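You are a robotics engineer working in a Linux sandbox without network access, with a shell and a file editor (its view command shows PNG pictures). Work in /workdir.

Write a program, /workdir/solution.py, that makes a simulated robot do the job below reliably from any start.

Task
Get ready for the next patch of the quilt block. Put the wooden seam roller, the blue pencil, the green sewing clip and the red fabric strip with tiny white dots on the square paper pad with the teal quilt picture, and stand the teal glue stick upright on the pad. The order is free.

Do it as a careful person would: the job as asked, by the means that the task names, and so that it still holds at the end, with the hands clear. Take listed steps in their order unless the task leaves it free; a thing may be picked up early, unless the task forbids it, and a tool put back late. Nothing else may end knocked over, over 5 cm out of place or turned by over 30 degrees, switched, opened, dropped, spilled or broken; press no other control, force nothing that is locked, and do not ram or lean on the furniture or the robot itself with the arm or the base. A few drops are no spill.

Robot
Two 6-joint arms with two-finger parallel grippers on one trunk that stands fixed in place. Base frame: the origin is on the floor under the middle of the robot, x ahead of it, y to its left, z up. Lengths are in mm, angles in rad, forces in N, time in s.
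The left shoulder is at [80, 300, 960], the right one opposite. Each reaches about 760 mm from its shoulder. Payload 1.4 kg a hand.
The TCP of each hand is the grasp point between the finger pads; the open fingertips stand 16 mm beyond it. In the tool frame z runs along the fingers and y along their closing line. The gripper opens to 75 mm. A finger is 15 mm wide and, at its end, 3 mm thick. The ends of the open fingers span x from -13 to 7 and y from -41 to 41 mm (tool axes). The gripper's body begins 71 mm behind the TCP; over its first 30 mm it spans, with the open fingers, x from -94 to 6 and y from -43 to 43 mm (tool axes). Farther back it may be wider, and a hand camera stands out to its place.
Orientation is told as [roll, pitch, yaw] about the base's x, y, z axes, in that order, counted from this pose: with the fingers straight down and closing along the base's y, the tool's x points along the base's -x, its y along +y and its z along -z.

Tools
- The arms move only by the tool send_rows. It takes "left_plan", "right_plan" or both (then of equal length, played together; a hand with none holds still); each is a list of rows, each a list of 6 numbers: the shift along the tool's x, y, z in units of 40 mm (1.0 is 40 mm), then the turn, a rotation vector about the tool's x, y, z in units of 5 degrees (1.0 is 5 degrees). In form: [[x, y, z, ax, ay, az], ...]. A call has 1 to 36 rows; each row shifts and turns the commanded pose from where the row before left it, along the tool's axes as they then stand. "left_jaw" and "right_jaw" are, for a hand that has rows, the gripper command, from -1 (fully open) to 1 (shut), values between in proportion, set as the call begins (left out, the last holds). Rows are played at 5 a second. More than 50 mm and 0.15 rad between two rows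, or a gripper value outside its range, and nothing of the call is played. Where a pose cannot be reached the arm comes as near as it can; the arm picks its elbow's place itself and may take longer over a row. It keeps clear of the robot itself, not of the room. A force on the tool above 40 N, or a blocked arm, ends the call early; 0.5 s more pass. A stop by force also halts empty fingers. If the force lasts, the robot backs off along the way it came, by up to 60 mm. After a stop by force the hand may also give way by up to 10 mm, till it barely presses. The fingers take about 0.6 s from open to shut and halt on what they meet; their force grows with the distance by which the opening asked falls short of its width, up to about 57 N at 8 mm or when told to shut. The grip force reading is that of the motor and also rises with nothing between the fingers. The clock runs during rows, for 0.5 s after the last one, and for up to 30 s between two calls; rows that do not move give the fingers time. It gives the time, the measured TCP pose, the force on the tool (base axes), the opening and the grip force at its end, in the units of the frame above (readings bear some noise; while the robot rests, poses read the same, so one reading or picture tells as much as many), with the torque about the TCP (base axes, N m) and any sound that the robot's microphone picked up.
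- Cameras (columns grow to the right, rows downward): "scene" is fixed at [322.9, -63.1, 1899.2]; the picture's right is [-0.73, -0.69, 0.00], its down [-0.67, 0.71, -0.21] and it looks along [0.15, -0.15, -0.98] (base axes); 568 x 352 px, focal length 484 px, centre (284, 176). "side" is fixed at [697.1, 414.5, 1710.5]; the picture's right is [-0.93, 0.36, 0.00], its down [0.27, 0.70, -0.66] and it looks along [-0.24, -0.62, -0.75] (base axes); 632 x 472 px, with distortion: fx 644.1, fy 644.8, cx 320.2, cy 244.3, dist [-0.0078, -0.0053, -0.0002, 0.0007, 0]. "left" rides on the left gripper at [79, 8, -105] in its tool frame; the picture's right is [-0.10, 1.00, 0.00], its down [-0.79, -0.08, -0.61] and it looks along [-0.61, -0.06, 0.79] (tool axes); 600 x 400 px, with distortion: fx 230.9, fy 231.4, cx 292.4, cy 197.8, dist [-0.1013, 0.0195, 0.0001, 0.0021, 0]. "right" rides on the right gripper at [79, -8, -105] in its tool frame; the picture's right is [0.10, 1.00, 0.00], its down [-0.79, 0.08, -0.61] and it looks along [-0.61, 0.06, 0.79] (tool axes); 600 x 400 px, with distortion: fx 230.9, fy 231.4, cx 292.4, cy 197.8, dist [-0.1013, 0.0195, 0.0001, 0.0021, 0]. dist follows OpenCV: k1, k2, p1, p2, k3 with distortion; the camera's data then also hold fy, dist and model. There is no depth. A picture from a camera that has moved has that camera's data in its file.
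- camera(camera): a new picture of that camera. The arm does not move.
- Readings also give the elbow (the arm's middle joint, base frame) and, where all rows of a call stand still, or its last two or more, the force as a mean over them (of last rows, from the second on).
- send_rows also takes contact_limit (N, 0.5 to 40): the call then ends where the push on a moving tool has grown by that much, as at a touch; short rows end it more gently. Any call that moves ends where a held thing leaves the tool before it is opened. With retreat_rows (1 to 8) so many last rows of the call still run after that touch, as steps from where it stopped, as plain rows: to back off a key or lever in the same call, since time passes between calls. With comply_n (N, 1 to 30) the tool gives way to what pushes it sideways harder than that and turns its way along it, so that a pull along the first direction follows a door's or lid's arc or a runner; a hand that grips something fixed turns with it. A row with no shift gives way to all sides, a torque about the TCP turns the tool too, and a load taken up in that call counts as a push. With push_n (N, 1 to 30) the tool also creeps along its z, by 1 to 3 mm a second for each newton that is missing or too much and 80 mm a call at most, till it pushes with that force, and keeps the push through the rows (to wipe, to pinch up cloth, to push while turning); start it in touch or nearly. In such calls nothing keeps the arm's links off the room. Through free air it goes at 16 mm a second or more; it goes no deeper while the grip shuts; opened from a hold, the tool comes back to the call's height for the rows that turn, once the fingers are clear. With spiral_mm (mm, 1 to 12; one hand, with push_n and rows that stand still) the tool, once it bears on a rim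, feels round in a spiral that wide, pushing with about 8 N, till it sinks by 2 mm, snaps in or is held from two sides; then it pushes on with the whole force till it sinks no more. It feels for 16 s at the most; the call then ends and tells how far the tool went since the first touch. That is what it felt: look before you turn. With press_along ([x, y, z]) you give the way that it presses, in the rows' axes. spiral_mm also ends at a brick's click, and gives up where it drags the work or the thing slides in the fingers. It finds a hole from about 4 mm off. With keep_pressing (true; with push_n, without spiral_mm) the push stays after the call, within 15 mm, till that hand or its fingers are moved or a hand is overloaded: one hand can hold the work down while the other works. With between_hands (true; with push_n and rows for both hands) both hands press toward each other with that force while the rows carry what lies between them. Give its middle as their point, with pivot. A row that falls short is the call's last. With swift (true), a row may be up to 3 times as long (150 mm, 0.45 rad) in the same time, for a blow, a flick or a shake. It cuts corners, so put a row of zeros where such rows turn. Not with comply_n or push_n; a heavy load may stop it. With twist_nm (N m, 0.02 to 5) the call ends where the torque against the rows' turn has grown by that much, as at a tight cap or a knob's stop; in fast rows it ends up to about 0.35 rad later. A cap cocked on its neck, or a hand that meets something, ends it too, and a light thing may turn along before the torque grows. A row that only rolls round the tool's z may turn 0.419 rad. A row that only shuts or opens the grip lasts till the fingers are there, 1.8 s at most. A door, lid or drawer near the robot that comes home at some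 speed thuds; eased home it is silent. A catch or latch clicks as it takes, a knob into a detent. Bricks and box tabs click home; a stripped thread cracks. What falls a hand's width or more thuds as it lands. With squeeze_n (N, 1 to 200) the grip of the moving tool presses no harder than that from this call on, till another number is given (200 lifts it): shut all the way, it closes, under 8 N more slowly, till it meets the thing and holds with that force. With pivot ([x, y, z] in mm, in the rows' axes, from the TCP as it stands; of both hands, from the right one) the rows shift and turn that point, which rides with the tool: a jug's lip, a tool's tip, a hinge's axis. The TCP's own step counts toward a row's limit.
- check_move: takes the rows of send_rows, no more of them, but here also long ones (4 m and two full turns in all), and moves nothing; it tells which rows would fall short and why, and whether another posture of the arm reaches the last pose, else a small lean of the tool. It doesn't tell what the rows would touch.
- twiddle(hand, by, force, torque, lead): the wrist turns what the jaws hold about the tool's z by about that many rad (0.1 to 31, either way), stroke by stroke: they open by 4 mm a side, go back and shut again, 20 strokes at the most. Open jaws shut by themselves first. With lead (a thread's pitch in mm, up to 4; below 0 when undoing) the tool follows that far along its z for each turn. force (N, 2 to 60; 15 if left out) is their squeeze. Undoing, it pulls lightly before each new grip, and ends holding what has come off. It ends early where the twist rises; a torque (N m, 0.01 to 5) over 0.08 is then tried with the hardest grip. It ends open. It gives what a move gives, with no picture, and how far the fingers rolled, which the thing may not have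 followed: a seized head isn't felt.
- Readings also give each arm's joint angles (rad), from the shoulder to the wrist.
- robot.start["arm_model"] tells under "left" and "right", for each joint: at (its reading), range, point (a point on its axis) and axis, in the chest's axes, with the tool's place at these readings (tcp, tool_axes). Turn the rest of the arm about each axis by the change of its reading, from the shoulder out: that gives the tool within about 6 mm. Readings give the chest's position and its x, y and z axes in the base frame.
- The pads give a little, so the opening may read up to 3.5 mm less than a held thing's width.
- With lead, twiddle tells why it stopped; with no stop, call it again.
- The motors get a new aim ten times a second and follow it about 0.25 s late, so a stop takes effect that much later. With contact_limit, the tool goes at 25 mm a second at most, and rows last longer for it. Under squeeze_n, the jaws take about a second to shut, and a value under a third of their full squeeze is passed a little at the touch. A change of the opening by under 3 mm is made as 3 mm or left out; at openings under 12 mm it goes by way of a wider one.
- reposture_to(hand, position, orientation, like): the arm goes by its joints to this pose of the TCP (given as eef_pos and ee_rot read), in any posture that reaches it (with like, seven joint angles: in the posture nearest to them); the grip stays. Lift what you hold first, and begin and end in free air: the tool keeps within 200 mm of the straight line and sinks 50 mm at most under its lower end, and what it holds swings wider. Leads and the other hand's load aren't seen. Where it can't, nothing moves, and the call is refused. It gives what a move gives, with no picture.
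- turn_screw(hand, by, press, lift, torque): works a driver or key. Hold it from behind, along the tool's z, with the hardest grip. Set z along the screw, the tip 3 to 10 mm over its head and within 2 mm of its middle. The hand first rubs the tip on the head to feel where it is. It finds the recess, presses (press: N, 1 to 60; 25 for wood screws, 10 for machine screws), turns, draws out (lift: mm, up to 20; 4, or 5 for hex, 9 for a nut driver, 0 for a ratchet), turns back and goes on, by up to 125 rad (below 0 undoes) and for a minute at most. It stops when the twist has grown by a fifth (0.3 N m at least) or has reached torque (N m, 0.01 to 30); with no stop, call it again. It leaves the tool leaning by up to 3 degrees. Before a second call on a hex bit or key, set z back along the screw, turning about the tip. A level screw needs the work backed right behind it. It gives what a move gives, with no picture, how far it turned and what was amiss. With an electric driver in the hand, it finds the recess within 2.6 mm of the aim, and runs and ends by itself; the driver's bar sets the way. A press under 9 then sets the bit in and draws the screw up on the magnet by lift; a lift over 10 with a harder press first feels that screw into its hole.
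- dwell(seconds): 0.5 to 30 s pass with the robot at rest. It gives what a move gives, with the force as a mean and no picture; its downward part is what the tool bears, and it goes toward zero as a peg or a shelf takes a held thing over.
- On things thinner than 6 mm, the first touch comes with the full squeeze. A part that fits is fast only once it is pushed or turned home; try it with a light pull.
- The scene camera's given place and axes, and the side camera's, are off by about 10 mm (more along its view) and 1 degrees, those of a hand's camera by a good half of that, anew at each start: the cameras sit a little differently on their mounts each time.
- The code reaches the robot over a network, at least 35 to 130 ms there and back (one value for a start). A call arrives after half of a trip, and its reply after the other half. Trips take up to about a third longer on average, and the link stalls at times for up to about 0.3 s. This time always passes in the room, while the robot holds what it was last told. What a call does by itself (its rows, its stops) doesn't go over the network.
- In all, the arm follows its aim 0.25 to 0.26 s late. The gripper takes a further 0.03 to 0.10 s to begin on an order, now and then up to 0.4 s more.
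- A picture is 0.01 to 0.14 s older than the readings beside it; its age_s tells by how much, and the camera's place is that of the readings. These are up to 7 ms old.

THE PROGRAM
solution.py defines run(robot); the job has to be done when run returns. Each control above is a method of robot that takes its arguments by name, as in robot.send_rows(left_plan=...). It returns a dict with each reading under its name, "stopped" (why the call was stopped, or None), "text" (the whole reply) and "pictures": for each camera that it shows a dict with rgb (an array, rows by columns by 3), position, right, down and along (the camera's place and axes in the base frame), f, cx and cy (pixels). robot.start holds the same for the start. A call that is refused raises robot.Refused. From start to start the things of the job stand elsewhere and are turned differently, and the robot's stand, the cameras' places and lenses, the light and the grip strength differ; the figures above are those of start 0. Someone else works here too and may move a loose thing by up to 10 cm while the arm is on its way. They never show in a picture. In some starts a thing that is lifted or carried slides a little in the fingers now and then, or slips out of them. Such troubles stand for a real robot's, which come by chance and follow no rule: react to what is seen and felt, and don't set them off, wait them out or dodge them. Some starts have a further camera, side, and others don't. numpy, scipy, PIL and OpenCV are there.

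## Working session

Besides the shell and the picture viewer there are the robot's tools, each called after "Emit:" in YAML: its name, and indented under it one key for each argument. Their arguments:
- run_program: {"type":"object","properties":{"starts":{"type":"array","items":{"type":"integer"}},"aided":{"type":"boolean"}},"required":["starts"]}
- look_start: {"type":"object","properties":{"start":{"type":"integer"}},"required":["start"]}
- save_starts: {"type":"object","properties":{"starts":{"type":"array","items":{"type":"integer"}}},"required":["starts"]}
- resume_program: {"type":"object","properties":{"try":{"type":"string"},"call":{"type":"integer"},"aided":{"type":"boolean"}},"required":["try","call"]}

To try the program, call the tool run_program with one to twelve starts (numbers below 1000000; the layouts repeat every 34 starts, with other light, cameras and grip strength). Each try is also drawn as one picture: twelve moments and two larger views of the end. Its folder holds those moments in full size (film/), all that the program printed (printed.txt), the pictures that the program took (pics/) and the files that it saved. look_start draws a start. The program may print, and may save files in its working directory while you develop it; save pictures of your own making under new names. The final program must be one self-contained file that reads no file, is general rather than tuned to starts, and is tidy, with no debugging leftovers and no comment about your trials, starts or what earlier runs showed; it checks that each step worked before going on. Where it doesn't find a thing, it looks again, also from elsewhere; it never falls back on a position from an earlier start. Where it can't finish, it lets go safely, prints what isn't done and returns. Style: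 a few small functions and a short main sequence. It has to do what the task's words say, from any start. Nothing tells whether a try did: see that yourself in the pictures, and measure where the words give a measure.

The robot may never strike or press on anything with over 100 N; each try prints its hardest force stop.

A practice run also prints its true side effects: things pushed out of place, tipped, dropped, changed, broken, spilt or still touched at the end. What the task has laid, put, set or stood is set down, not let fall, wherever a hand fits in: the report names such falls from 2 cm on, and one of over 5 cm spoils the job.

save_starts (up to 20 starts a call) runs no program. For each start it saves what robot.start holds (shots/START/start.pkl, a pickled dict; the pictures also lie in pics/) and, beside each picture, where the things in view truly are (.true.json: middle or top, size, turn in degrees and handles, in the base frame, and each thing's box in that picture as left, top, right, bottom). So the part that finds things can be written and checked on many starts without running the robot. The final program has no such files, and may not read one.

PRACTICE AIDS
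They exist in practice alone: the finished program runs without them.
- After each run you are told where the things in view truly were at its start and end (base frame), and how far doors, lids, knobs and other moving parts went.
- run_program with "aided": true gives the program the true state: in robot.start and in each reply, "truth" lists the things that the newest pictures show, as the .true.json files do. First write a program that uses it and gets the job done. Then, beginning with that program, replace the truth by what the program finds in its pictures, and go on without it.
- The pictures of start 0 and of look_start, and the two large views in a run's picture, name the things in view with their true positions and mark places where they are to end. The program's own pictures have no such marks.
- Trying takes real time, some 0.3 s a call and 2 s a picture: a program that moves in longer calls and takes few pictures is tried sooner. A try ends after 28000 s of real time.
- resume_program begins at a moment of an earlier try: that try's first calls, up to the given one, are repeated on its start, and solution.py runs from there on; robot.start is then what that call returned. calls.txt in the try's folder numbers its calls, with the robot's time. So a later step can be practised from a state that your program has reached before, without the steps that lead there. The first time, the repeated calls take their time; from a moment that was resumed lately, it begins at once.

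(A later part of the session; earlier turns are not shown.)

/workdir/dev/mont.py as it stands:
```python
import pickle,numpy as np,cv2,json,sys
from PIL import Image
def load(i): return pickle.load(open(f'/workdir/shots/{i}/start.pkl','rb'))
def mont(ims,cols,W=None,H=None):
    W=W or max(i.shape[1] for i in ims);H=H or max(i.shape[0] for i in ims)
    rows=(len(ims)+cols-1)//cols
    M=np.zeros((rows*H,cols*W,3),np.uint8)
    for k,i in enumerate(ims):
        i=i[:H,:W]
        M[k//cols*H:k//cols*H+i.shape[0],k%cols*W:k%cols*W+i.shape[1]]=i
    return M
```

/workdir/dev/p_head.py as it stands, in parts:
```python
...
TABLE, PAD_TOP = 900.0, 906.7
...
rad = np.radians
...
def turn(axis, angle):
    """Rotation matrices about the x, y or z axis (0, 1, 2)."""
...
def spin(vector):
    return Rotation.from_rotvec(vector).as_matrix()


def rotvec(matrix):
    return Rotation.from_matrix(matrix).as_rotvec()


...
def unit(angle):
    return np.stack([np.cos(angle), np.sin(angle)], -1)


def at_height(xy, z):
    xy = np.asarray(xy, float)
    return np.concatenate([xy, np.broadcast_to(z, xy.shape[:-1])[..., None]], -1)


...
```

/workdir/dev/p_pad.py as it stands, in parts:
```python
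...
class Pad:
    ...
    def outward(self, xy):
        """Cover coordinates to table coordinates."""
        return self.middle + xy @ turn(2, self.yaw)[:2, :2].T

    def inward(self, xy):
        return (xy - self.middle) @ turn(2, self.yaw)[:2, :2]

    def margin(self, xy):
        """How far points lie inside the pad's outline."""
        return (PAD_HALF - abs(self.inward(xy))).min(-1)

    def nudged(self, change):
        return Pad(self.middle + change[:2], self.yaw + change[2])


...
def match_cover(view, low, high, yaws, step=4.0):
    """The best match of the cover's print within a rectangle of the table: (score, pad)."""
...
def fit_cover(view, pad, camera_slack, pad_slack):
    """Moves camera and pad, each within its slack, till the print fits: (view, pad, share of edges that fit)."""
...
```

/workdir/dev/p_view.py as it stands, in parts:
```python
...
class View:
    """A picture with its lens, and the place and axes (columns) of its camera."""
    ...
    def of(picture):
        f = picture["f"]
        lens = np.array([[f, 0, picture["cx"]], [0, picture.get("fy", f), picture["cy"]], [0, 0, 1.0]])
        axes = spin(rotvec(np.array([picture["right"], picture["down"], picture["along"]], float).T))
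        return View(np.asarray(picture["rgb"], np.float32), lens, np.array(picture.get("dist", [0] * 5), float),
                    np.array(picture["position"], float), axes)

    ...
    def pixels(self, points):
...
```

```bash
cd /workdir/dev; cat > p_kin.py <<'E'
# ---------------------------------------------------------------- arm kinematics

SHOULDER_OUT, UPPER_ARM, FOREARM, WRIST, ELBOW_ZERO = 20.0, 264.0, 252.2, 74.0, 0.240
WRIST_TO_TCP = np.array([44.0, 0.0, 166.3])
JOINT_LOW = np.array([-2.0, -1.2, 0.50, -1.45, -1.2, -1.95])
JOINT_HIGH = np.array([2.0, 1.9, 2.70, 1.48, 1.2, 1.95])
FINGERS_DOWN = np.diag([-1.0, 1.0, -1.0])
FINGERTIPS = np.array([[7.0, -39.3, 16.0], [7.0, 39.3, 16.0]])      # the corners that the hand camera sees


def tool_axes(heading, tilt=0.0, lean=0.0):
    """Fingers down, then swung sideways by lean and toward the heading by tilt; the camera trails."""
    return turn(2, heading) @ turn(1, np.negative(tilt)) @ turn(0, lean) @ FINGERS_DOWN


def forward(base, joints):
    swing, shoulder, elbow, wrist, side, roll = np.moveaxis(joints, -1, 0)
    forearm, pitch = shoulder + elbow - ELBOW_ZERO, np.pi - shoulder - elbow - wrist
    out = SHOULDER_OUT + UPPER_ARM * np.sin(shoulder) + FOREARM * np.sin(forearm) + WRIST * np.sin(pitch)
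    up = UPPER_ARM * np.cos(shoulder) + FOREARM * np.cos(forearm) - WRIST * np.cos(pitch)
    axes = turn(2, swing) @ turn(1, -pitch) @ turn(0, side) @ turn(2, roll) @ FINGERS_DOWN
    return base + at_height(unit(swing) * out[..., None], up) + axes @ WRIST_TO_TCP, axes


def inverse(base, place, axes):
    """Joint angles for poses; a pose beyond reach gives a straight elbow, which is out of range."""
    wrist = place - axes @ WRIST_TO_TCP - base
    swing = np.arctan2(wrist[..., 1], wrist[..., 0])
    local = turn(2, -swing) @ axes @ FINGERS_DOWN
    pitch = np.arctan2(-local[..., 0, 2], local[..., 2, 2])
    out = np.hypot(wrist[..., 0], wrist[..., 1]) - SHOULDER_OUT - WRIST * np.sin(pitch)
    up = wrist[..., 2] + WRIST * np.cos(pitch)
    bend = np.arccos(np.clip((out ** 2 + up ** 2 - UPPER_ARM ** 2 - FOREARM ** 2) / (2 * UPPER_ARM * FOREARM), -1, 1))
    shoulder = np.arctan2(out, up) - np.arctan2(FOREARM * np.sin(bend), UPPER_ARM + FOREARM * np.cos(bend))
    return np.stack([swing, shoulder, bend + ELBOW_ZERO, np.pi - pitch - shoulder - bend - ELBOW_ZERO,
                     -np.arcsin(np.clip(local[..., 1, 2], -1, 1)), np.arctan2(local[..., 1, 0], local[..., 1, 1])], -1)


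def joint_room(joints):
    """Distance to the nearest joint limit; below 0 the pose is out of reach."""
    return np.minimum(joints - JOINT_LOW, JOINT_HIGH - joints).min(-1)


E
cat > p_arm0.py <<'E'
class Arm:
    ERROR_SIZE = np.r_[rad([1.5, 2.5, 2.5, 3, 2, 2]), 25, 25, 4, 8, 8, 8, rad([0.7] * 3)]

    def __init__(self, robot, side):
        self.robot, self.side = robot, side
        points = robot.start["arm_model"][side]["point"]
        self.read_base = np.array(robot.start["chest position"]) + [*points[0][:2], points[1][2]]
        self.errors = np.zeros(15)
        self.read(robot.start)
        self.aim = self.read_pose
        camera = View.of(robot.start["pictures"][side])
        place, axes = self.read_pose
        self.camera = replace(camera, place=(camera.place - place) @ axes, axes=axes.T @ camera.axes)

    def read(self, reply):
        self.reply=reply
        axes = Rotation.from_euler("xyz", reply[self.side + "_ee_rot"]).as_matrix() @ FINGERS_DOWN
        self.read_pose = np.array(reply[self.side + "_eef_pos"], float), axes
        self.read_joints = inverse(self.read_base, *self.read_pose)
        self.opening = reply[self.side + "_grip_width"]
        self.force=np.array(reply[self.side+"_force"])

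    @property
    def base(self):
        return self.read_base + self.errors[6:9]

    @property
    def joints(self):
        return self.read_joints + self.errors[:6]

    @property
    def pose(self):
        return forward(self.base, self.joints)

    def view(self, rgb, read_joints, errors):
        place, axes = forward(self.read_base + errors[6:9], read_joints + errors[:6])
        camera = self.camera.nudged(errors[9:])
        return replace(camera, rgb=rgb, place=place + axes @ camera.place, axes=axes @ camera.axes)

    def look(self,tag=''):
        o=self.robot.camera(camera=self.side)
        rgb = np.asarray(o["pictures"][self.side]["rgb"], np.float32)
        v=self.view(rgb, self.read_joints, self.errors)
        LOG.append(dict(tag=tag,side=self.side,view=dict(v.__dict__,rgb=rgb.astype(np.uint8)),pose=self.pose,opening=self.opening,truth=o.get('truth')))
        return v

    def play(self, path, opening=None, tag='',**options):
        rows, (place, axes) = [], self.aim
        for new_place, new_axes in zip(*forward(self.read_base, np.array(path) - self.errors[:6])):
            rows.append(np.r_[(new_place - place) @ axes / 40, np.degrees(rotvec(axes.T @ new_axes)) / 5].tolist())
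            place, axes = new_place, new_axes
        if opening is not None:
            options[self.side + "_jaw"] = float(np.clip(1 - opening / 37.5, -1, 1))
        self.aim = place, axes
        for first in range(0, len(rows), 36):
            reply = self.robot.send_rows(**{self.side + "_plan": rows[first:first + 36]}, **options)
            self.read(reply)
            ex=[l for l in reply['text'].split('\n') if not l.startswith(('left_','right_','chest','time_s','left joints','right joints'))]
            if tag or ex:print(tag,self.side[0],'%.1f'%reply['time_s'],'at',self.pose[0],'lag',self.read_pose[0]-place,'F',self.force,'w',self.opening,reply[self.side+'_finger_force'],reply['stopped'] or '',ex or '')
            if reply["stopped"] or "out of reach" in reply["text"]:
                self.aim = self.read_pose
                return False
        return True

    def aim_joints(self):
        return inverse(self.read_base, *self.aim) + self.errors[:6]

    def swing(self, joints, **k):
        start=self.aim_joints()
        n=int(np.ceil(np.abs((joints-start)*[600,500,400,330,300,300]).sum()/35))+2
        t=(1-np.cos(np.linspace(0,np.pi,n+1)[1:]))/2
        return self.play(list(start+t[:,None]*(joints-start))+[joints]*2,**k)

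    def line(self, place, axes, step=20, hold=1,**k):
        p0,a0=forward(self.base,self.aim_joints());rv=rotvec(a0.T@axes)
        n=int(max(1,np.ceil(np.linalg.norm(place-p0)/step),np.ceil(np.linalg.norm(rv)/0.08)))
        t=np.r_[np.linspace(0,1,n+1)[1:],[1]*hold][:,None]
        return self.play(inverse(self.base,p0+t*(place-p0),a0@spin(t*rv)),**k)

    def settle(self, place, axes, tol=1.0, tries=3,**k):
        for _ in range(tries):
            e=place-self.pose[0]
            if np.linalg.norm(e)<tol:break
            self.line(forward(self.base,self.aim_joints())[0]+e,axes,**k)


def find_fingertips(pictures, camera):
    """Pixels of the two open fingertips: what stays dark in all pictures is the hand."""
    bright = cv2.GaussianBlur(np.max([rgb.max(-1) for rgb in pictures], 0), (0, 0), 0.6)
    tips = []
    for u, v in camera.pixels(FINGERTIPS).astype(int):
        patch = cv2.resize(bright[v - 50:v + 60, u - 50:u + 50], None, fx=4, fy=4, interpolation=cv2.INTER_CUBIC)
        dark = patch < 0.4 * np.percentile(patch, 70) + 0.6 * np.percentile(patch, 3)
        _, labels, stats, _ = cv2.connectedComponentsWithStats(dark.astype(np.uint8))
        rows, columns = np.nonzero(labels == 1 + stats[1:, 4].argmax())
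        tip = np.array([columns[rows < rows.min() + 4].mean(), rows.min()])
        tips.append((tip + 0.5) / 4 - 0.5 + [u - 50, v - 50])
    return np.array(tips)


def sight_pad(view, pad, rough):
    """The view with its camera moved to where the pad's print says that it is, or None."""
    leans = rad([-6, -3, 0, 3, 6] if rough else [0])
    tries = [view.nudged(np.array([0, 0, 0, a, b, 0])) for a in leans for b in leans]
    reach = 90 if rough else 24
    matches = [match_cover(v, pad.middle - reach, pad.middle + reach, pad.yaw + rad([-4, 0, 4]), 3.0) for v in tries]
    best = (0.5, None)
    for i in np.argsort([-score for score, _ in matches])[:3]:
        seen = matches[i][1]
        back = turn(2, pad.yaw - seen.yaw)
        guess = replace(view, place=back @ (view.place - [*seen.middle, 0]) + [*pad.middle, 0], axes=back @ tries[i].axes)
        fitted, _, share = fit_cover(guess, pad, (30, rad(5)), (0, 0))
        if share > best[0]:
            best = share, fitted
    return best[1]


def fit_errors(arm, sightings, tips):
    def misfit(x):
        errors = x * arm.ERROR_SIZE
        parts = [x, np.zeros(0) if tips is None else (arm.camera.nudged(errors[9:]).pixels(FINGERTIPS) - tips).ravel() / 0.4]
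        for read_joints, true in sightings:
            view = arm.view(None, read_joints, errors)
            parts += [(view.place - true.place) / 1.0, rotvec(view.axes @ true.axes.T) / rad(0.15)]
        return np.concatenate(parts)
    fit = least_squares(misfit, arm.errors / arm.ERROR_SIZE)
    arm.errors = fit.x * arm.ERROR_SIZE
    return abs(fit.fun[15:]).max()


def lookouts(arm, target, count):
    """Unlike postures, high over the table, from which the hand camera sees a spot in front of the fingers."""
    bearing = np.arctan2(*(target - arm.base[:2])[::-1])
    heading, tilt, lean, short, aside = (a.ravel() for a in np.meshgrid(
        bearing + rad(np.arange(-75, 76, 25)), rad([0, 10, 20, 30]), rad([-12, 0, 12]),
        np.arange(-40, 330, 30.0), [-60.0, 0, 60]))
    axes = tool_axes(heading, tilt, lean)
    place = at_height(target - unit(bearing) * short[:, None] + unit(bearing + np.pi / 2) * aside[:, None], 1045)
    joints = inverse(arm.base, place, axes)
    seen = arm.camera.pixels(np.einsum("ni,nij->nj", [*target, TABLE] - place, axes))
    joints = joints[(joint_room(joints) > 0) & (place[:, 0] < 560) & (abs(seen - [295, 115]) < [150, 45]).all(1)]
    if not len(joints):
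        return []
    chosen = [joints[np.linalg.norm(joints - joints.mean(0), axis=1).argmin()]]
    while len(chosen) < count:
        gaps = np.linalg.norm((joints[:, None] - chosen) * [1, 1, 1, 1, 1.5, 0.7], axis=2).min(1)
        chosen.append(joints[gaps.argmax()])
    return chosen


def calibrate(arm, pad):
    sightings, pictures = [], []
    for joints in lookouts(arm, pad.middle, 6):
        arm.swing(joints)
        view = arm.look('cal')
        pictures.append(view.rgb)
        true = sight_pad(view, pad, True)
        if true is not None:
            print(' sight',arm.read_joints,true.place-view.place,np.degrees(rotvec(true.axes@view.axes.T)))
            sightings.append((arm.read_joints, true))
            fit_errors(arm, sightings, None)
        else:print(' no sight')
    w=fit_errors(arm, sightings, find_fingertips(pictures, arm.camera))
    print('cal',w,np.degrees(arm.errors[:6]),arm.errors[6:12],np.degrees(arm.errors[12:]))

import pickle
LOG=[]
np.set_printoptions(precision=1,suppress=True,linewidth=200)
def save(): pickle.dump(LOG,open('log.pkl','wb'))
def begin(robot):
    A={h:Arm(robot,h) for h in('left','right')}
    for h,a in A.items():
        p,R=a.pose
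        a.line(np.r_[p[:2],1025],R)
        a.park=np.array([1.0*np.sign(a.base[1]),0.1,1.45,1.25,0,0]);a.swing(a.park)
    v=View.of(robot.camera(camera='scene')['pictures']['scene'])
    sc,pad=match_cover(v,(250,-600),(750,600),rad(np.arange(0,360,6)))
    v,pad,share=fit_cover(v,pad,(12,rad(1)),(100,1))
    LOG.append(dict(tag='scene',view=v.__dict__,pad=pad.__dict__,truth=robot.start.get('truth')))
    T={t['name']:t for t in robot.start['truth']}
    tp=T['foundation paper pad'];tp=Pad(np.array(tp['centre'][:2]),rad(tp['yaw']))
    W=lambda xy:pad.outward(tp.inward(np.array(xy[:2])))
    return A,v,pad,T,W,pad.yaw-tp.yaw
E
cat > e3.py <<'E'
def run(robot):
    A,v,pad,T,W,dy=begin(robot)
    for h,a in A.items():
        calibrate(a,pad)
        sg=np.sign(a.base[1])
        for tilt in (0,15,30,42):
            for r in np.arange(600,300,-10):
                xy=a.base[:2]+unit(np.arctan2(*(pad.middle-a.base[:2])[::-1]))*r;hd=np.arctan2(*(pad.middle-a.base[:2])[::-1])
                if all(joint_room(inverse(a.base,np.r_[xy,z],tool_axes(hd,rad(tilt))))>.05 for z in(910,990)) and (pad.margin(xy)>15 or pad.margin(xy)<-25):break
            Z=PAD_TOP if pad.margin(xy)>0 else TABLE
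            R=tool_axes(hd,rad(tilt));low=-(R@[7,0,16])[2]
            a.swing(inverse(a.base,np.r_[xy,990],R),opening=10)
            a.line(np.r_[xy,Z+low+10],R)
            out=[]
            for d in np.arange(6,-20,-3):
                a.line(np.r_[xy,Z+low+d],R,hold=2);out.append([d,a.pose[0][2]-low-Z,a.reply[h+'_mean force'][2]])
            out=np.array(out);print(h,tilt,r,Z,'\n z',out[:,1],'\n F',out[:,2])
            a.line(np.r_[xy,Z+low+30],R,tag='up')
            if tilt==15:
                a.line(np.r_[xy,Z+low-15],R,step=5,contact_limit=8,tag='cl');print('   z',a.pose[0][2]-low-Z)
                a.line(np.r_[xy,Z+low+30],R,tag='up')
            a.line(np.r_[xy,990],R)
        a.swing(a.park,opening=75)
    save()
E
cat p_head.py p_view.py p_pad.py p_kin.py p_arm0.py e3.py > ../solution.py
cat > t.py <<'E'
exec(open('../solution.py').read())
from mont import *
class R: start=load(16)
for h in('left','right'):
    a=Arm(R,h);print(a.read_joints,R.start[h+'_joint angles'],a.pose[0]-a.read_pose[0],abs(a.pose[1]-a.read_pose[1]).max())
    np.set_printoptions(precision=2)
    for t in ([470,-20],[503,273],[400,-120]):print(np.array(lookouts(a,np.array(t,float),6)))
    print(forward(a.base,np.array([1.0*np.sign(a.base[1]),0.1,1.45,1.25,0,0])))
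E
python t.py
```

```text
[ 0.   0.1  1.5  1.5 -0.  -0. ] [-0.005, 0.08, 0.0, 1.524, 1.485, 1.566, -0.005] [-0.  0.  0.] 1.1102230246251565e-16
[[-0.66  0.24  1.34  1.04 -0.   -0.  ]
 [-1.13 -0.25  1.8   1.47  0.55  1.68]
 [-0.2  -0.25  1.8   1.47 -0.55 -1.68]
 [-0.5   0.55  0.86  1.48 -0.32 -1.39]
 [-0.82  0.55  0.86  1.48  0.32  1.39]
 [-0.99 -0.57  2.02  1.13 -0.08 -0.47]]
[[-0.06  0.11  1.45  1.24 -0.   -0.  ]
 [ 0.56 -0.6   2.    1.46 -0.49 -1.36]
 [-0.5  -0.21  1.77  1.44  0.54  1.65]
 [ 0.18  0.44  1.04  1.41 -0.51 -1.43]
 [-0.67 -0.81  2.08  1.31  0.08 -0.22]
 [ 0.55 -0.81  2.08  1.31 -0.08  0.22]]
[[-0.89  0.33  1.22  1.07  0.    0.  ]
 [-0.47 -0.19  1.75  1.43 -0.54 -1.64]
 [-1.31 -0.19  1.75  1.43  0.54  1.64]
 [-1.18 -0.49  1.99  1.1  -0.1  -0.5 ]
 [-0.9   0.62  0.74  1.48  0.28  1.24]
 [-0.88  0.62  0.74  1.48 -0.28 -1.24]]
(array([ 237.7 ,  576.7 , 1046.36]), array([[-0.51, -0.84,  0.18],
       [-0.79,  0.54,  0.28],
       [-0.33,  0.  , -0.94]]))
[-0.63  0.02  1.58  1.53 -0.01  0.63] [-0.632, 0.023, 0.0, 1.583, 1.527, 1.578, -0.628] [-0.  0.  0.] 1.1102230246251565e-16
[[ 0.6   0.15  1.45  1.02 -0.    0.  ]
 [ 0.15 -0.23  1.78  1.46  0.55  1.67]
 [ 1.05 -0.23  1.78  1.46 -0.55 -1.67]
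 [ 0.83  0.56  0.86  1.46 -0.5  -1.41]
 [ 0.37  0.56  0.86  1.46  0.5   1.41]
 [ 0.22 -0.65  2.05  1.18 -0.05 -0.42]]
[[ 1.01  0.53  0.92  1.19  0.17  0.3 ]
 [ 1.17  0.36  1.16  1.38 -0.51 -1.44]
 [ 0.68  0.5   0.96  1.43  0.5   1.42]
 [ 0.77  0.19  1.41  1.   -0.17 -0.63]
 [ 0.75  0.65  0.71  1.38 -0.06 -0.66]
 [ 0.88  0.18  1.41  1.04  0.26  0.78]]
[[ 0.49 -0.11  1.67  1.24 -0.   -0.  ]
 [ 0.73  0.45  1.03  1.41 -0.51 -1.43]
 [ 0.25  0.45  1.03  1.41  0.51  1.43]
 [ 1.1  -0.6   2.    1.46 -0.49 -1.36]
 [-0.13 -0.6   2.    1.46  0.49  1.36]
 [-0.39 -0.87  2.08  1.41  0.21  0.01]]
(array([ 237.7 , -577.1 , 1046.36]), array([[-0.51,  0.84,  0.18],
       [ 0.79,  0.54, -0.28],
       [-0.33,  0.  , -0.94]]))
```

```bash
cd /workdir/dev; sed -i 's/JOINT_LOW = np.array(\[-2.0, -1.2,/JOINT_LOW = np.array([-2.0, -0.45,/' p_kin.py; cat p_head.py p_view.py p_pad.py p_kin.py p_arm0.py e3.py > ../solution.py
```

```text
(no output)
```

Emit:
run_program:
  starts: [16]
  aided: true

```text
start 16: the program ran to its end; ended at 316 s after 150 calls; force stops 0; side effects: none; picture: runs/004_start16/film.png
truly, at the start (base frame, mm): dotted fabric strip middle [539.0, -176.0, 902.0], its own corners [[490.0, -152.0, 900.0], [496.0, -188.0, 900.0], [588.0, -198.0, 900.0], [582.0, -161.0, 900.0]], 100% lying open; foundation paper pad middle [470.0, -20.0, 903.0], turned -90.0 degrees; seam roller middle [377.0, 123.0, 911.0], turned 162.0 degrees; pencil middle [371.0, -292.0, 904.0], turned -74.0 degrees; sewing clip middle [430.0, -190.0, 904.0], turned 67.0 degrees; glue stick middle [610.0, -30.0, 942.0], turned -90.0 degrees; seam roller wheel middle [319.0, 143.0, 915.0], turned to 9.5 degrees (shut 0.0, open 360.0); green clip jaw middle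 [430.0, -189.0, 908.0], turned to -0.0 degrees (shut 0.0, open 36.0); iron cord middle [619.0, 465.0, 921.0]; glue stick cap middle [610.0, -30.0, 982.0], turned -90.0 degrees; spare bobbin middle [628.0, -637.0, 912.0], turned -90.0 degrees
truly, at the end (base frame, mm): dotted fabric strip middle [539.0, -176.0, 902.0], its own corners [[490.0, -152.0, 900.0], [496.0, -188.0, 900.0], [588.0, -198.0, 900.0], [582.0, -161.0, 900.0]], 100% lying open; foundation paper pad middle [475.0, -19.0, 903.0], turned -90.0 degrees; seam roller middle [377.0, 123.0, 911.0], turned 162.0 degrees; pencil middle [371.0, -292.0, 904.0], turned -74.0 degrees; sewing clip middle [430.0, -190.0, 904.0], turned 67.0 degrees; glue stick middle [610.0, -30.0, 942.0], turned -89.0 degrees; iron cord middle [619.0, 465.0, 921.0]; spare bobbin middle [628.0, -637.0, 912.0], turned -90.0 degrees; wound bobbin middle [628.0, -673.0, 912.0], turned -90.0 degrees; wound bobbin middle [668.0, -637.0, 912.0], turned -90.0 degrees; spare bobbin middle [668.0, -673.0, 912.0], turned -90.0 degrees; green clip jaw middle [430.0, -189.0, 908.0], turned to -0.0 degrees (shut 0.0, open 36.0); bobbin tray middle [670.0, -655.0, 908.0], turned -90.0 degrees
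truly, parts that move: seam roller wheel turns from 0 (shut) to 360 (open) degrees: 9.5 at the start, 9.5 to 9.5 on the way, 9.5 at the end; green clip jaw turns from 0 (shut) to 36 (open) degrees: -0 at the start, -0 to -0 on the way, -0 at the end; iron heat dial turns from 0 (shut) to 210 (open) degrees: 0 at the start, 0 to 0 on the way, 0 at the end; sewing machine power switch turns from -14 (shut) to 14 (open) degrees: 14 at the start, 14 to 14 on the way, 14 at the end
 the tool got ["stopped in row 3 (left hand): the force on the tool changed by as much as was asked; the commanded pose now lies on the row's line, as far along as the tool got"]
   z 30.98168795305537
up l 113.2 at [426.9  17.2 955.7] lag [0.3 0.3 1.8] F [-5.3  3.5 -1.9] w 9.7 0.1  
left 30 540 906.7 
 z [ 1.1  1.   0.4  0.3 -0.  -0.3 -0.2 -0.5 -0.8] 
 F [3.  4.  4.6 5.1 5.4 6.2 7.1 7.7 8.9]
up l 130.8 at [487.6 -33.3 957.5] lag [-0.4  1.2  3.5] F [-5.6  5.5 -2.5] w 9.7 0.0  
left 42 590 906.7 
 z [ 1.9  1.5  1.   1.   0.5  0.1  0.1 -0.  -0.4] 
 F [1.5 2.2 3.3 3.6 4.3 4.  4.2 4.8 5.2]
up l 148.3 at [527.2 -66.7 958.5] lag [ 0.6 -0.2  5.5] F [ 0.3 -0.1  0.5] w 9.7 0.0  
 sight [ 0.6  0.1  1.5  1.   0.  -0. ] [-13.6   1.    4.9] [-1.6  1.6 -1.1]
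 sight [ 1.1 -0.2  1.8  1.4 -0.5 -1.7] [-4.1  7.7 -5.8] [ 0.  -2.   0.2]
 sight [ 0.2 -0.2  1.8  1.4  0.6  1.7] [-5.4 -5.9  3.6] [ 0.1 -0.8 -0. ]
 sight [ 0.8  0.7  0.5  1.3 -0.3 -0.9] [-0.3  2.3  1.7] [0.  0.7 0.1]
 sight [0.5 0.7 0.6 1.3 0.3 0.9] [-0.7  2.  -0.6] [-0.3  0.5  0.1]
 sight [ 0.3  0.4  1.   1.5  0.2 -1. ] [-0.2  2.7  2.1] [0.3 0.1 0.1]
cal 3.265955749613113 [-0.1  0.   1.4  0.8 -1.8 -0.6] [-5.8 10.5  5.5  3.9 -1.6 -6.3] [-1.   0.1  0.2]
right 0 330 900.0 
 z [10.4  7.3  5.   2.6  1.1  1.   0.8  0.7  0.6] 
 F [1.5 1.7 1.7 2.  2.8 5.8 7.5 8.5 9.9]
up r 245.8 at [ 325.1 -103.5  947.3] lag [-2.6  1.6  1.4] F [-2.7 -2.  -0.7] w 10.1 0.1  
right 15 460 906.7 
 z [3.4 2.1 1.8 1.6 1.4 1.2 1.1 0.9 0.4] 
 F [1.6 2.1 3.3 4.1 6.3 6.1 7.  8.4 9.4]
up r 264.7 at [432.7 -30.5 959.4] lag [-2.7  1.7  5.6] F [-5.6 -3.6 -2.2] w 10.1 0.1  
cl r 266.4 at [431.9 -31.5 942. ] lag [-4.1  0.4 33. ] F [-2.  -1.4 -0.9] w 10.1 0.0 stopped in row 5 (right hand): the force on the tool changed by as much as was asked; the commanded pose now lies on the row's line, as far along as the tool got ["stopped in row 5 (right hand): the force on the tool changed by as much as was asked; the commanded pose now lies on the row's line, as far along as the tool got"]
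   z 17.988920080225512
up r 267.4 at [434.1 -30.8 959.2] lag [-1.3  1.4  5.4] F [-2.9 -2.7 -2.2] w 10.1 0.1  
right 30 540 906.7 
 z [2.8 2.4 2.2 1.8 1.7 1.6 1.5 1.3 0.9] 
 F [2.  2.3 3.6 5.4 5.3 3.4 5.7 5.7 5.2]
up r 284.9 at [504.1  15.5 960.8] lag [2.3 2.9 6.9] F [-6.4 -3.4 -1.6] w 10.1 0.0  
right 42 590 906.7 
 z [3.6 2.7 2.4 2.3 2.2 2.1 1.7 1.5 1.4] 
 F [0.9 2.1 2.5 3.1 3.3 4.5 4.9 4.1 5.2]
up r 302.2 at [544.5  43.4 961.4] lag [1.3 2.8 8.2] F [-6.  -4.2 -2.9] w 10.1 0.1
```

```bash
cd /workdir/runs; cat $(ls -d * | tail -1)/printed.txt | cut -c1-220
```

```text
 sight [-0.7  0.2  1.4  1.   0.   0. ] [  6.9  10.7 -10.4] [2.  5.8 1.8]
 sight [-0.3 -0.2  1.7  1.4 -0.5 -1.7] [-9.  -4.  -0.4] [ 0.8  1.5 -0.4]
 sight [-1.1 -0.2  1.7  1.4  0.5  1.6] [ 1.4  1.8 -3.9] [-0.4 -0.4  0.4]
 sight [-0.6  0.7  0.6  1.3 -0.4 -0.6] [-7.4 -0.2 -4. ] [ 0.1  0.1 -0.4]
 sight [-0.8  0.7  0.7  1.4  0.4  0.5] [ 2.4 -1.4  1.1] [ 0.1  0.3 -0.1]
 sight [-0.8  0.4  1.1  1.4  0.1 -1.2] [ 4.1  4.3 -1.2] [-0.5  0.5 -0.2]
cal 2.6882103027217 [-0.   0.9 -0.   5.3 -0.2  2.1] [13.2 11.6 -0.2 -3.1 -0.5 14.6] [ 0.9 -0.6 -0.5]
left 0 320 900.0 
 z [ 4.2  2.5  1.   0.4  0.1  0.  -0.3 -0.5 -0.8] 
 F [ 1.2  1.4  1.9  3.7  4.8  7.6  9.7 10.2 11.8]
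up l 91.7 at [319.9 106.7 945.2] lag [ 1.   0.2 -0.8] F [-2.1  1.  -1.3] w 9.7 0.1  
left 15 460 906.7 
 z [ 1.   0.8  0.6  0.3  0.2 -0.1 -0.4 -1.  -1.2] 
 F [2.4 3.5 5.  4.6 5.4 7.  8.  8.3 9.5]
up l 111.0 at [429.5  17.4 957.7] lag [2.9 0.6 4.1] F [-5.1  3.9 -2.3] w 9.7 0.1  
cl l 112.2 at [428.2  18.  954.9] lag [ 1.1  1.7 46.1] F [-4.5  4.6 -2.2] w 9.7 0.1 stopped in row 3 (left hand): the force on the tool changed by as much as was asked; the commanded pose now lies on the row's line, as f
   z 30.98168795305537
up l 113.2 at [426.9  17.2 955.7] lag [0.3 0.3 1.8] F [-5.3  3.5 -1.9] w 9.7 0.1  
left 30 540 906.7 
 z [ 1.1  1.   0.4  0.3 -0.  -0.3 -0.2 -0.5 -0.8] 
 F [3.  4.  4.6 5.1 5.4 6.2 7.1 7.7 8.9]
up l 130.8 at [487.6 -33.3 957.5] lag [-0.4  1.2  3.5] F [-5.6  5.5 -2.5] w 9.7 0.0  
left 42 590 906.7 
 z [ 1.9  1.5  1.   1.   0.5  0.1  0.1 -0.  -0.4] 
 F [1.5 2.2 3.3 3.6 4.3 4.  4.2 4.8 5.2]
up l 148.3 at [527.2 -66.7 958.5] lag [ 0.6 -0.2  5.5] F [ 0.3 -0.1  0.5] w 9.7 0.0  
 sight [ 0.6  0.1  1.5  1.   0.  -0. ] [-13.6   1.    4.9] [-1.6  1.6 -1.1]
 sight [ 1.1 -0.2  1.8  1.4 -0.5 -1.7] [-4.1  7.7 -5.8] [ 0.  -2.   0.2]
 sight [ 0.2 -0.2  1.8  1.4  0.6  1.7] [-5.4 -5.9  3.6] [ 0.1 -0.8 -0. ]
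 sight [ 0.8  0.7  0.5  1.3 -0.3 -0.9] [-0.3  2.3  1.7] [0.  0.7 0.1]
 sight [0.5 0.7 0.6 1.3 0.3 0.9] [-0.7  2.  -0.6] [-0.3  0.5  0.1]
 sight [ 0.3  0.4  1.   1.5  0.2 -1. ] [-0.2  2.7  2.1] [0.3 0.1 0.1]
cal 3.265955749613113 [-0.1  0.   1.4  0.8 -1.8 -0.6] [-5.8 10.5  5.5  3.9 -1.6 -6.3] [-1.   0.1  0.2]
right 0 330 900.0 
 z [10.4  7.3  5.   2.6  1.1  1.   0.8  0.7  0.6] 
 F [1.5 1.7 1.7 2.  2.8 5.8 7.5 8.5 9.9]
up r 245.8 at [ 325.1 -103.5  947.3] lag [-2.6  1.6  1.4] F [-2.7 -2.  -0.7] w 10.1 0.1  
right 15 460 906.7 
 z [3.4 2.1 1.8 1.6 1.4 1.2 1.1 0.9 0.4] 
 F [1.6 2.1 3.3 4.1 6.3 6.1 7.  8.4 9.4]
up r 264.7 at [432.7 -30.5 959.4] lag [-2.7  1.7  5.6] F [-5.6 -3.6 -2.2] w 10.1 0.1  
cl r 266.4 at [431.9 -31.5 942. ] lag [-4.1  0.4 33. ] F [-2.  -1.4 -0.9] w 10.1 0.0 stopped in row 5 (right hand): the force on the tool changed by as much as was asked; the commanded pose now lies on the row's line, as
   z 17.988920080225512
up r 267.4 at [434.1 -30.8 959.2] lag [-1.3  1.4  5.4] F [-2.9 -2.7 -2.2] w 10.1 0.1  
right 30 540 906.7 
 z [2.8 2.4 2.2 1.8 1.7 1.6 1.5 1.3 0.9] 
 F [2.  2.3 3.6 5.4 5.3 3.4 5.7 5.7 5.2]
up r 284.9 at [504.1  15.5 960.8] lag [2.3 2.9 6.9] F [-6.4 -3.4 -1.6] w 10.1 0.0  
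right 42 590 906.7 
 z [3.6 2.7 2.4 2.3 2.2 2.1 1.7 1.5 1.4] 
 F [0.9 2.1 2.5 3.1 3.3 4.5 4.9 4.1 5.2]
up r 302.2 at [544.5  43.4 961.4] lag [1.3 2.8 8.2] F [-6.  -4.2 -2.9] w 10.1 0.1  
```

```bash
cd /workdir/dev; sed -i 's/true = sight_pad(view, pad, True)/true = sight_pad(view, pad, len(sightings)<2)/; s/^            print(. sight.*$//' p_arm0.py; cat > e4.py <<'E'
def side_pic(robot,tag):
    for c in('side',):
        o=robot.camera(camera=c);LOG.append(dict(tag=tag,side=c,rgb=o['pictures'][c]['rgb'],truth=o['truth'],view=dict(View.of(o['pictures'][c]).__dict__,rgb=o['pictures'][c]['rgb'])))
    return {t['name']:t for t in o['truth']}
def show(T,n):
    t=T.get(n);print('    TRUE',t and {k:t[k] for k in t if k in('centre','yaw','tilt','own_corners','lies_open','top_z','foot_top_z')})
def xfer(robot,a,name,xy,heads,op,to,dheads,h=0,press=8,carry=30,sq=200,tilts=range(0,55,5),lift=0):
    best=None
    for tilt in tilts:
      for hd in heads:
        for dh in dheads:
            R=tool_axes(hd,rad(tilt));R2=tool_axes(hd+dh,rad(tilt))
            m=min(joint_room(inverse(a.base,np.r_[p,z+h],r)) for p,r in((xy,R),(to,R2)) for z in(900,975))
            if m>0.02 and best is None:best=tilt,R,R2,hd,dh
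    if best is None:print(name,'no plan');return
    tilt,R,R2,hd,dh=best;print('=====',name,tilt,np.degrees([hd,dh]))
    tip=np.array([7,0,16.]) if h==0 else np.array([0,0,4.])
    P=lambda xy,z,R:np.r_[xy,z+h]-R@tip
    up=lambda xy,R:np.r_[xy-R[:2,2]*60,1020]
    q=inverse(a.base,up(xy,R),tool_axes(hd,rad(max(tilt,20))));a.swing(np.clip(q,JOINT_LOW,JOINT_HIGH),opening=op)
    a.line(P(xy,945,R),R);a.settle(P(xy,945,R),R);a.look(name+' hover')
    a.line(P(xy,912,R),R,step=8);a.settle(P(xy,912,R),R)
    e=forward(a.base,a.aim_joints())[0]-a.pose[0];e[2]=0
    a.line(P(xy,900-press,R)+e,R,step=4,tag='down');print('   tip err',a.pose[0]-P(xy,900,R));a.look(name+' down')
    a.play([a.aim_joints()]*7,opening=0,squeeze_n=sq,tag='close');print('   tip err',a.pose[0]-P(xy,900,R));a.look(name+' closed')
    a.line(P(xy,900+carry+8,R),R,step=6,tag='lift');a.look(name+' lifted');show(side_pic(robot,name+' lifted'),name)
    a.line(P(to,900+carry+8,R2),R2,step=15,tag='carry');a.settle(P(to,900+carry,R2),R2);a.look(name+' over');show(side_pic(robot,name+' over'),name)
    a.line(P(to,914,R2),R2,step=5);a.settle(P(to,914,R2),R2)
    e=forward(a.base,a.aim_joints())[0]-a.pose[0];e[2]=0
    a.line(P(to,902+lift,R2)+e,R2,step=3,tag='down');print('   tip err',a.pose[0]-P(to,PAD_TOP,R2))
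    a.play([a.aim_joints()]*4,opening=a.opening+14,tag='open');a.look(name+' open')
    a.line(P(to,960,R2)-R2[:,2]*[20,20,0],R2,step=8);a.look(name+' left');show(side_pic(robot,name+' left'),name)
    q=inverse(a.base,up(to,R2),tool_axes(hd+dh,rad(max(tilt,20))));a.swing(np.clip(q,JOINT_LOW,JOINT_HIGH))
def run(robot):
    A,v,pad,T,W,dy=begin(robot)
    a=A['right'];calibrate(a,pad)
    var={16:0,11:1,8:2}[{-20:16,-7:11,-59:8}[int(T['foundation paper pad']['centre'][1])]]
    n='dotted fabric strip';S=lambda u,w:pad.middle+[u,w]
    if var==0:xfer(robot,a,n,W(T[n]['centre']),[dy-.1],26,S(-30,-50),[0,.3],press=14,carry=45)
    if var==1:xfer(robot,a,n,W(T[n]['centre']),[dy-.1],55,S(-30,-50),[0,.3],press=10,carry=45)
    if var==2:xfer(robot,a,n,W(T[n]['centre']),[dy-.1+1.57,dy-.1-1.57],30,S(-30,-50),[0,.3],press=14,carry=60)
    for n,to,op in(('sewing clip',S(55,-60),40),('pencil',S(0,-5),36)):
        y=rad(T[n]['yaw'])+dy;H=[y,y+np.pi]
        xfer(robot,a,n,W(T[n]['centre']),H,op,to,[-y,np.pi-y])
    n='glue stick';xy=W(T[n]['centre']);b=np.arctan2(*(xy-a.base[:2])[::-1])
    xfer(robot,a,n,xy,[b],60,S(55,50),[.2],h=50,press=2,carry=25,lift=-2)
    a.swing(a.park)
    a=A['left'];calibrate(a,pad);n='seam roller';y=rad(T[n]['yaw'])+dy
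    xfer(robot,a,n,W(T[n]['centre'])+unit(y)*10,[y,y+np.pi],55,S(-35,50),[-y,np.pi-y],carry=35)
    a.swing(a.park)
    o=robot.camera(camera='scene');LOG.append(dict(tag='end',view=dict(v.__dict__,rgb=o['pictures']['scene']['rgb']),truth=o['truth']))
    save()
E
cat p_head.py p_view.py p_pad.py p_kin.py p_arm0.py e4.py > ../solution.py
```

```text
(no output)
```

Emit:
run_program:
  starts: [16]
  aided: true

```text
start 16: the program ran to its end; ended at 388 s after 207 calls; force stops 0; side effects: none; picture: runs/005_start16/film.png
truly, at the start (base frame, mm): dotted fabric strip middle [539.0, -176.0, 902.0], its own corners [[490.0, -152.0, 900.0], [496.0, -188.0, 900.0], [588.0, -198.0, 900.0], [582.0, -161.0, 900.0]], 100% lying open; foundation paper pad middle [470.0, -20.0, 903.0], turned -90.0 degrees; seam roller middle [377.0, 123.0, 911.0], turned 162.0 degrees; pencil middle [371.0, -292.0, 904.0], turned -74.0 degrees; sewing clip middle [430.0, -190.0, 904.0], turned 67.0 degrees; glue stick middle [610.0, -30.0, 942.0], turned -90.0 degrees; seam roller wheel middle [319.0, 143.0, 915.0], turned to 9.5 degrees (shut 0.0, open 360.0); green clip jaw middle [430.0, -189.0, 908.0], turned to -0.0 degrees (shut 0.0, open 36.0); iron cord middle [619.0, 465.0, 921.0]; glue stick cap middle [610.0, -30.0, 982.0], turned -90.0 degrees; spare bobbin middle [628.0, -637.0, 912.0], turned -90.0 degrees
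truly, at the end (base frame, mm): dotted fabric strip middle [443.0, -67.0, 911.0], its own corners [[394.0, -52.0, 907.0], [407.0, -82.0, 907.0], [489.0, -84.0, 909.0], [483.0, -55.0, 908.0]], 91% lying open; foundation paper pad middle [470.0, -21.0, 903.0], turned -90.0 degrees; seam roller middle [450.0, 50.0, 918.0], turned -175.0 degrees; pencil middle [475.0, -22.0, 911.0], turned 1.0 degrees; sewing clip middle [478.0, -264.0, 904.0], turned 85.0 degrees; glue stick middle [528.0, 32.0, 947.0], turned -79.0 degrees; iron cord middle [619.0, 465.0, 921.0]; spare bobbin middle [628.0, -637.0, 912.0], turned -90.0 degrees; green clip jaw middle [478.0, -263.0, 908.0], turned to -0.0 degrees (shut 0.0, open 36.0); wound bobbin middle [628.0, -673.0, 912.0], turned -90.0 degrees; wound bobbin middle [668.0, -637.0, 912.0], turned -90.0 degrees
truly, parts that move: seam roller wheel turns from 0 (shut) to 360 (open) degrees: 9.5 at the start, 9.4 to 9.8 on the way, 9.7 at the end; green clip jaw turns from 0 (shut) to 36 (open) degrees: -0 at the start, -0 to -0 on the way, -0 at the end; iron heat dial turns from 0 (shut) to 210 (open) degrees: 0 at the start, 0 to 0 on the way, 0 at the end; bobbin cover slides from 0 (shut) to 45 (open) mm: 0 at the start, 0 to 0 on the way, 0 at the end; presser foot slides from 0 (shut) to 9 (open) mm: 8.9 at the start, 8.9 to 8.9 on the way, 8.9 at the end; needle bar slides from 0 (shut) to 24 (open) mm: 0.1 at the start, 0.1 to 0.1 on the way, 0.1 at the end
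arry r 206.3 at [466.7 -20.  957.4] lag [ 3.8 -0.2  2. ] F [6.3 4.4 2.9] w 5.4 52.0  
    TRUE {'centre': [472.0, -24.0, 925.0], 'yaw': 1.0, 'tilt': 23, 'foot_top_z': [919.0, 931.0]}
down r 215.9 at [462.9 -20.6 925.2] lag [ 0.5 -1.3  5.7] F [4.4 2.6 4.6] w 5.2 52.3  
   tip err [ 0.1 -0.7  1. ]
open r 217.6 at [463.3 -20.4 925.2] lag [ 0.9 -1.1  5.7] F [0.9 1.2 1.8] w 19.3 0.1  
    TRUE {'centre': [474.0, -21.0, 911.0], 'yaw': 1.0, 'tilt': 0, 'foot_top_z': [907.0, 915.0]}
===== glue stick 50 [26.1 11.5]
down r 240.6 at [600.5 -25.8 956.3] lag [1.1 1.1 5.8] F [1.8 1.4 2. ] w 59.2 0.0  
   tip err [1.6 1.6 3.8]
close r 243.2 at [600.3 -25.4 953.4] lag [1.  1.5 2.9] F [2.  1.2 1.3] w 22.7 51.8  
   tip err [1.4 2.  0.8]
lift r 245.3 at [598.1 -27.1 979.1] lag [-0.6  0.4 -6.5] F [-3.  -1.7 -2.6] w 22.7 51.6  
    TRUE {'centre': [606.0, -29.0, 968.0], 'yaw': -90.0, 'tilt': 1, 'foot_top_z': [928.0, 1008.0]}
carry r 247.7 at [515.9  31.6 974.1] lag [  1.9  -1.5 -11.7] F [5.6 2.9 0.7] w 22.7 51.7  
    TRUE {'centre': [523.0, 29.0, 965.0], 'yaw': -79.0, 'tilt': 2, 'foot_top_z': [924.0, 1006.0]}
down r 256.1 at [517.4  36.4 958.4] lag [5.  2.2 5.9] F [4.4 2.2 2.1] w 22.7 51.6  
   tip err [ 3.1  3.2 -0.9]
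open r 258.6 at [518.   35.4 958.5] lag [5.6 1.2 6. ] F [-0.3  0.1 -0.5] w 36.7 0.1  
    TRUE {'centre': [528.0, 32.0, 947.0], 'yaw': -79.0, 'tilt': 0, 'foot_top_z': [907.0, 987.0]}
 no sight
 no sight
 no sight
 no sight
 no sight
 no sight
cal 0.2453417858546203 [0. 0. 0. 0. 0. 0.] [ 0.   0.   0.  -4.6 -1.7 14.1] [ 0.4  0.1 -0.6]
===== seam roller 15 [ 701.5 -341.5]
down l 350.8 at [363.5 130.  922.7] lag [ 1.6 -1.7 13.4] F [1.2 0.3 8.2] w 54.9 0.1  
   tip err [ 0.6 -1.3  5.4]
close l 353.1 at [363.9 128.6 922.3] lag [ 2.  -3.1 13. ] F [-1.1  0.7  6.2] w 25.7 51.9  
   tip err [ 1.  -2.7  5. ]
lift l 355.8 at [362.7 129.9 957.6] lag [-0.2 -1.4 -2.7] F [-2.9  2.5 -3. ] w 25.6 51.9  
    TRUE {'centre': [380.0, 136.0, 945.0], 'yaw': 167.0, 'tilt': 5, 'foot_top_z': [928.0, 963.0]}
carry l 358.4 at [431.6  35.5 960.4] lag [2.3 0.4 0.1] F [-4.7  4.  -3.1] w 25.6 51.8  
    TRUE {'centre': [450.0, 51.0, 944.0], 'yaw': -175.0, 'tilt': 4, 'foot_top_z': [928.0, 960.0]}
down l 368.3 at [430.3  35.2 931.2] lag [ 4.3 -1.8 11.9] F [ 5.2 -4.   7.6] w 25.4 52.2  
   tip err [1.  0.1 7.2]
open l 370.1 at [429.8  37.1 931.5] lag [ 3.8  0.1 12.2] F [ 2.8 -2.6  7.4] w 39.2 0.1  
    TRUE {'centre': [450.0, 50.0, 918.0], 'yaw': -175.0, 'tilt': 3, 'foot_top_z': [903.0, 933.0]}
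```

```bash
cd /workdir/runs; cat $(ls -d * | tail -1)/printed.txt | cut -c1-250
```

```text
cal 3.0652805193090544 [-0.1  0.   1.7  0.5 -1.9 -0.6] [-5.8  6.5  6.   3.9 -1.6 -6.3] [-1.   0.1  0.2]
===== dotted fabric strip 20 [353.8   0. ]
down r 101.3 at [ 536.2 -170.3  917.5] lag [ 5.8  1.2 14.4] F [4.6 1.3 5.6] w 25.9 0.2  
   tip err [5.7 1.3 0.1]
close r 104.0 at [ 537.5 -170.4  917.7] lag [ 7.2  1.1 14.6] F [5.1 1.4 5.7] w 1.4 49.7  
   tip err [7.1 1.2 0.2]
lift r 107.3 at [ 532.5 -171.1  975.1] lag [1.9 0.5 4.8] F [-8.3 -3.1 -2.7] w 1.4 49.2  
    TRUE {'centre': [544.0, -173.0, 958.0], 'top_z': 972.0, 'own_corners': [[502.0, -162.0, 943.0], [510.0, -187.0, 958.0], [589.0, -185.0, 959.0], [581.0, -163.0, 956.0]], 'lies_open': 0.62}
carry r 110.3 at [433.8 -65.8 964.8] lag [ 1.1 -0.8 -5.8] F [5.3 3.  1.4] w 1.4 49.4  
    TRUE {'centre': [444.0, -68.0, 945.0], 'top_z': 957.0, 'own_corners': [[402.0, -56.0, 931.0], [410.0, -82.0, 946.0], [489.0, -80.0, 945.0], [481.0, -57.0, 942.0]], 'lies_open': 0.6}
down r 119.0 at [433.3 -64.6 925.9] lag [0.9 3.  6.5] F [5.9 3.4 5.2] w 1.4 49.3  
   tip err [0.5 0.4 1.7]
open r 125.6 at [433.1 -64.6 926.3] lag [0.7 3.  6.9] F [-1.7  0.   0.2] w 15.5 0.0  
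    TRUE {'centre': [442.0, -66.0, 911.0], 'top_z': 920.0, 'own_corners': [[393.0, -51.0, 907.0], [406.0, -81.0, 907.0], [488.0, -83.0, 909.0], [483.0, -54.0, 908.0]], 'lies_open': 0.89}
===== sewing clip 25 [ 426.5 -426.5]
down r 151.2 at [ 420.9 -185.   916.4] lag [1.  0.9 7.1] F [-1.4 -0.1  1.9] w 39.6 0.5  
   tip err [ 0.8 -0.1 -1.1]
close r 153.5 at [ 421.2 -184.6  916.4] lag [1.3 1.3 7.1] F [1.2 0.4 2. ] w 0.0 40.1  
   tip err [ 1.1  0.3 -1.1]
lift r 156.0 at [ 418.7 -185.9  948.1] lag [-1.1 -1.  -7.6] F [ 0.9 -0.1 -1.6] w 0.0 40.1  
    TRUE {'centre': [478.0, -264.0, 904.0], 'yaw': 85.0, 'tilt': 0, 'foot_top_z': [900.0, 908.0]}
carry r 160.0 at [518.2 -74.9 959.4] lag [ 1.8 -0.1  4.1] F [-7.7 -3.9 -2.8] w 0.0 40.4  
    TRUE {'centre': [478.0, -264.0, 904.0], 'yaw': 85.0, 'tilt': 0, 'foot_top_z': [900.0, 908.0]}
down r 169.7 at [516.2 -74.6 924.6] lag [-0.6 -0.7  5.1] F [4.8 2.6 4.5] w 0.0 40.7  
   tip err [-0.1  0.3  0.4]
open r 171.7 at [516.2 -74.9 924.9] lag [-0.6 -1.   5.4] F [-0.7  0.6 -0.1] w 14.0 0.1  
    TRUE {'centre': [478.0, -264.0, 904.0], 'yaw': 85.0, 'tilt': 0, 'foot_top_z': [900.0, 908.0]}
===== pencil 20 [ 285.5 -285.5]
down r 196.3 at [ 361.5 -287.4  917. ] lag [ 2.3 -0.8  7.8] F [1.3 0.8 6.4] w 36.0 0.5  
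   tip err [ 0.8 -0.3 -0.4]
close r 198.8 at [ 356.1 -288.3  916.5] lag [-3.1 -1.7  7. ] F [0.3 1.1 4.6] w 5.4 52.1  
   tip err [-4.6 -1.2 -0.9]
lift r 201.3 at [ 360.3 -287.6  951.4] lag [-0.4 -0.4 -4.2] F [-0.1 -0.3 -2. ] w 5.4 51.6  
    TRUE {'centre': [375.0, -291.0, 938.0], 'yaw': -74.0, 'tilt': 24, 'foot_top_z': [933.0, 943.0]}
carry r 206.3 at [466.7 -20.  957.4] lag [ 3.8 -0.2  2. ] F [6.3 4.4 2.9] w 5.4 52.0  
    TRUE {'centre': [472.0, -24.0, 925.0], 'yaw': 1.0, 'tilt': 23, 'foot_top_z': [919.0, 931.0]}
down r 215.9 at [462.9 -20.6 925.2] lag [ 0.5 -1.3  5.7] F [4.4 2.6 4.6] w 5.2 52.3  
   tip err [ 0.1 -0.7  1. ]
open r 217.6 at [463.3 -20.4 925.2] lag [ 0.9 -1.1  5.7] F [0.9 1.2 1.8] w 19.3 0.1  
    TRUE {'centre': [474.0, -21.0, 911.0], 'yaw': 1.0, 'tilt': 0, 'foot_top_z': [907.0, 915.0]}
===== glue stick 50 [26.1 11.5]
down r 240.6 at [600.5 -25.8 956.3] lag [1.1 1.1 5.8] F [1.8 1.4 2. ] w 59.2 0.0  
   tip err [1.6 1.6 3.8]
close r 243.2 at [600.3 -25.4 953.4] lag [1.  1.5 2.9] F [2.  1.2 1.3] w 22.7 51.8  
   tip err [1.4 2.  0.8]
lift r 245.3 at [598.1 -27.1 979.1] lag [-0.6  0.4 -6.5] F [-3.  -1.7 -2.6] w 22.7 51.6  
    TRUE {'centre': [606.0, -29.0, 968.0], 'yaw': -90.0, 'tilt': 1, 'foot_top_z': [928.0, 1008.0]}
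carry r 247.7 at [515.9  31.6 974.1] lag [  1.9  -1.5 -11.7] F [5.6 2.9 0.7] w 22.7 51.7  
    TRUE {'centre': [523.0, 29.0, 965.0], 'yaw': -79.0, 'tilt': 2, 'foot_top_z': [924.0, 1006.0]}
down r 256.1 at [517.4  36.4 958.4] lag [5.  2.2 5.9] F [4.4 2.2 2.1] w 22.7 51.6  
   tip err [ 3.1  3.2 -0.9]
open r 258.6 at [518.   35.4 958.5] lag [5.6 1.2 6. ] F [-0.3  0.1 -0.5] w 36.7 0.1  
    TRUE {'centre': [528.0, 32.0, 947.0], 'yaw': -79.0, 'tilt': 0, 'foot_top_z': [907.0, 987.0]}
 no sight
 no sight
 no sight
 no sight
 no sight
 no sight
cal 0.2453417858546203 [0. 0. 0. 0. 0. 0.] [ 0.   0.   0.  -4.6 -1.7 14.1] [ 0.4  0.1 -0.6]
===== seam roller 15 [ 701.5 -341.5]
down l 350.8 at [363.5 130.  922.7] lag [ 1.6 -1.7 13.4] F [1.2 0.3 8.2] w 54.9 0.1  
   tip err [ 0.6 -1.3  5.4]
close l 353.1 at [363.9 128.6 922.3] lag [ 2.  -3.1 13. ] F [-1.1  0.7  6.2] w 25.7 51.9  
   tip err [ 1.  -2.7  5. ]
lift l 355.8 at [362.7 129.9 957.6] lag [-0.2 -1.4 -2.7] F [-2.9  2.5 -3. ] w 25.6 51.9  
    TRUE {'centre': [380.0, 136.0, 945.0], 'yaw': 167.0, 'tilt': 5, 'foot_top_z': [928.0, 963.0]}
carry l 358.4 at [431.6  35.5 960.4] lag [2.3 0.4 0.1] F [-4.7  4.  -3.1] w 25.6 51.8  
    TRUE {'centre': [450.0, 51.0, 944.0], 'yaw': -175.0, 'tilt': 4, 'foot_top_z': [928.0, 960.0]}
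down l 368.3 at [430.3  35.2 931.2] lag [ 4.3 -1.8 11.9] F [ 5.2 -4.   7.6] w 25.4 52.2  
   tip err [1.  0.1 7.2]
open l 370.1 at [429.8  37.1 931.5] lag [ 3.8  0.1 12.2] F [ 2.8 -2.6  7.4] w 39.2 0.1  
    TRUE {'centre': [450.0, 50.0, 918.0], 'yaw': -175.0, 'tilt': 3, 'foot_top_z': [903.0, 933.0]}
```

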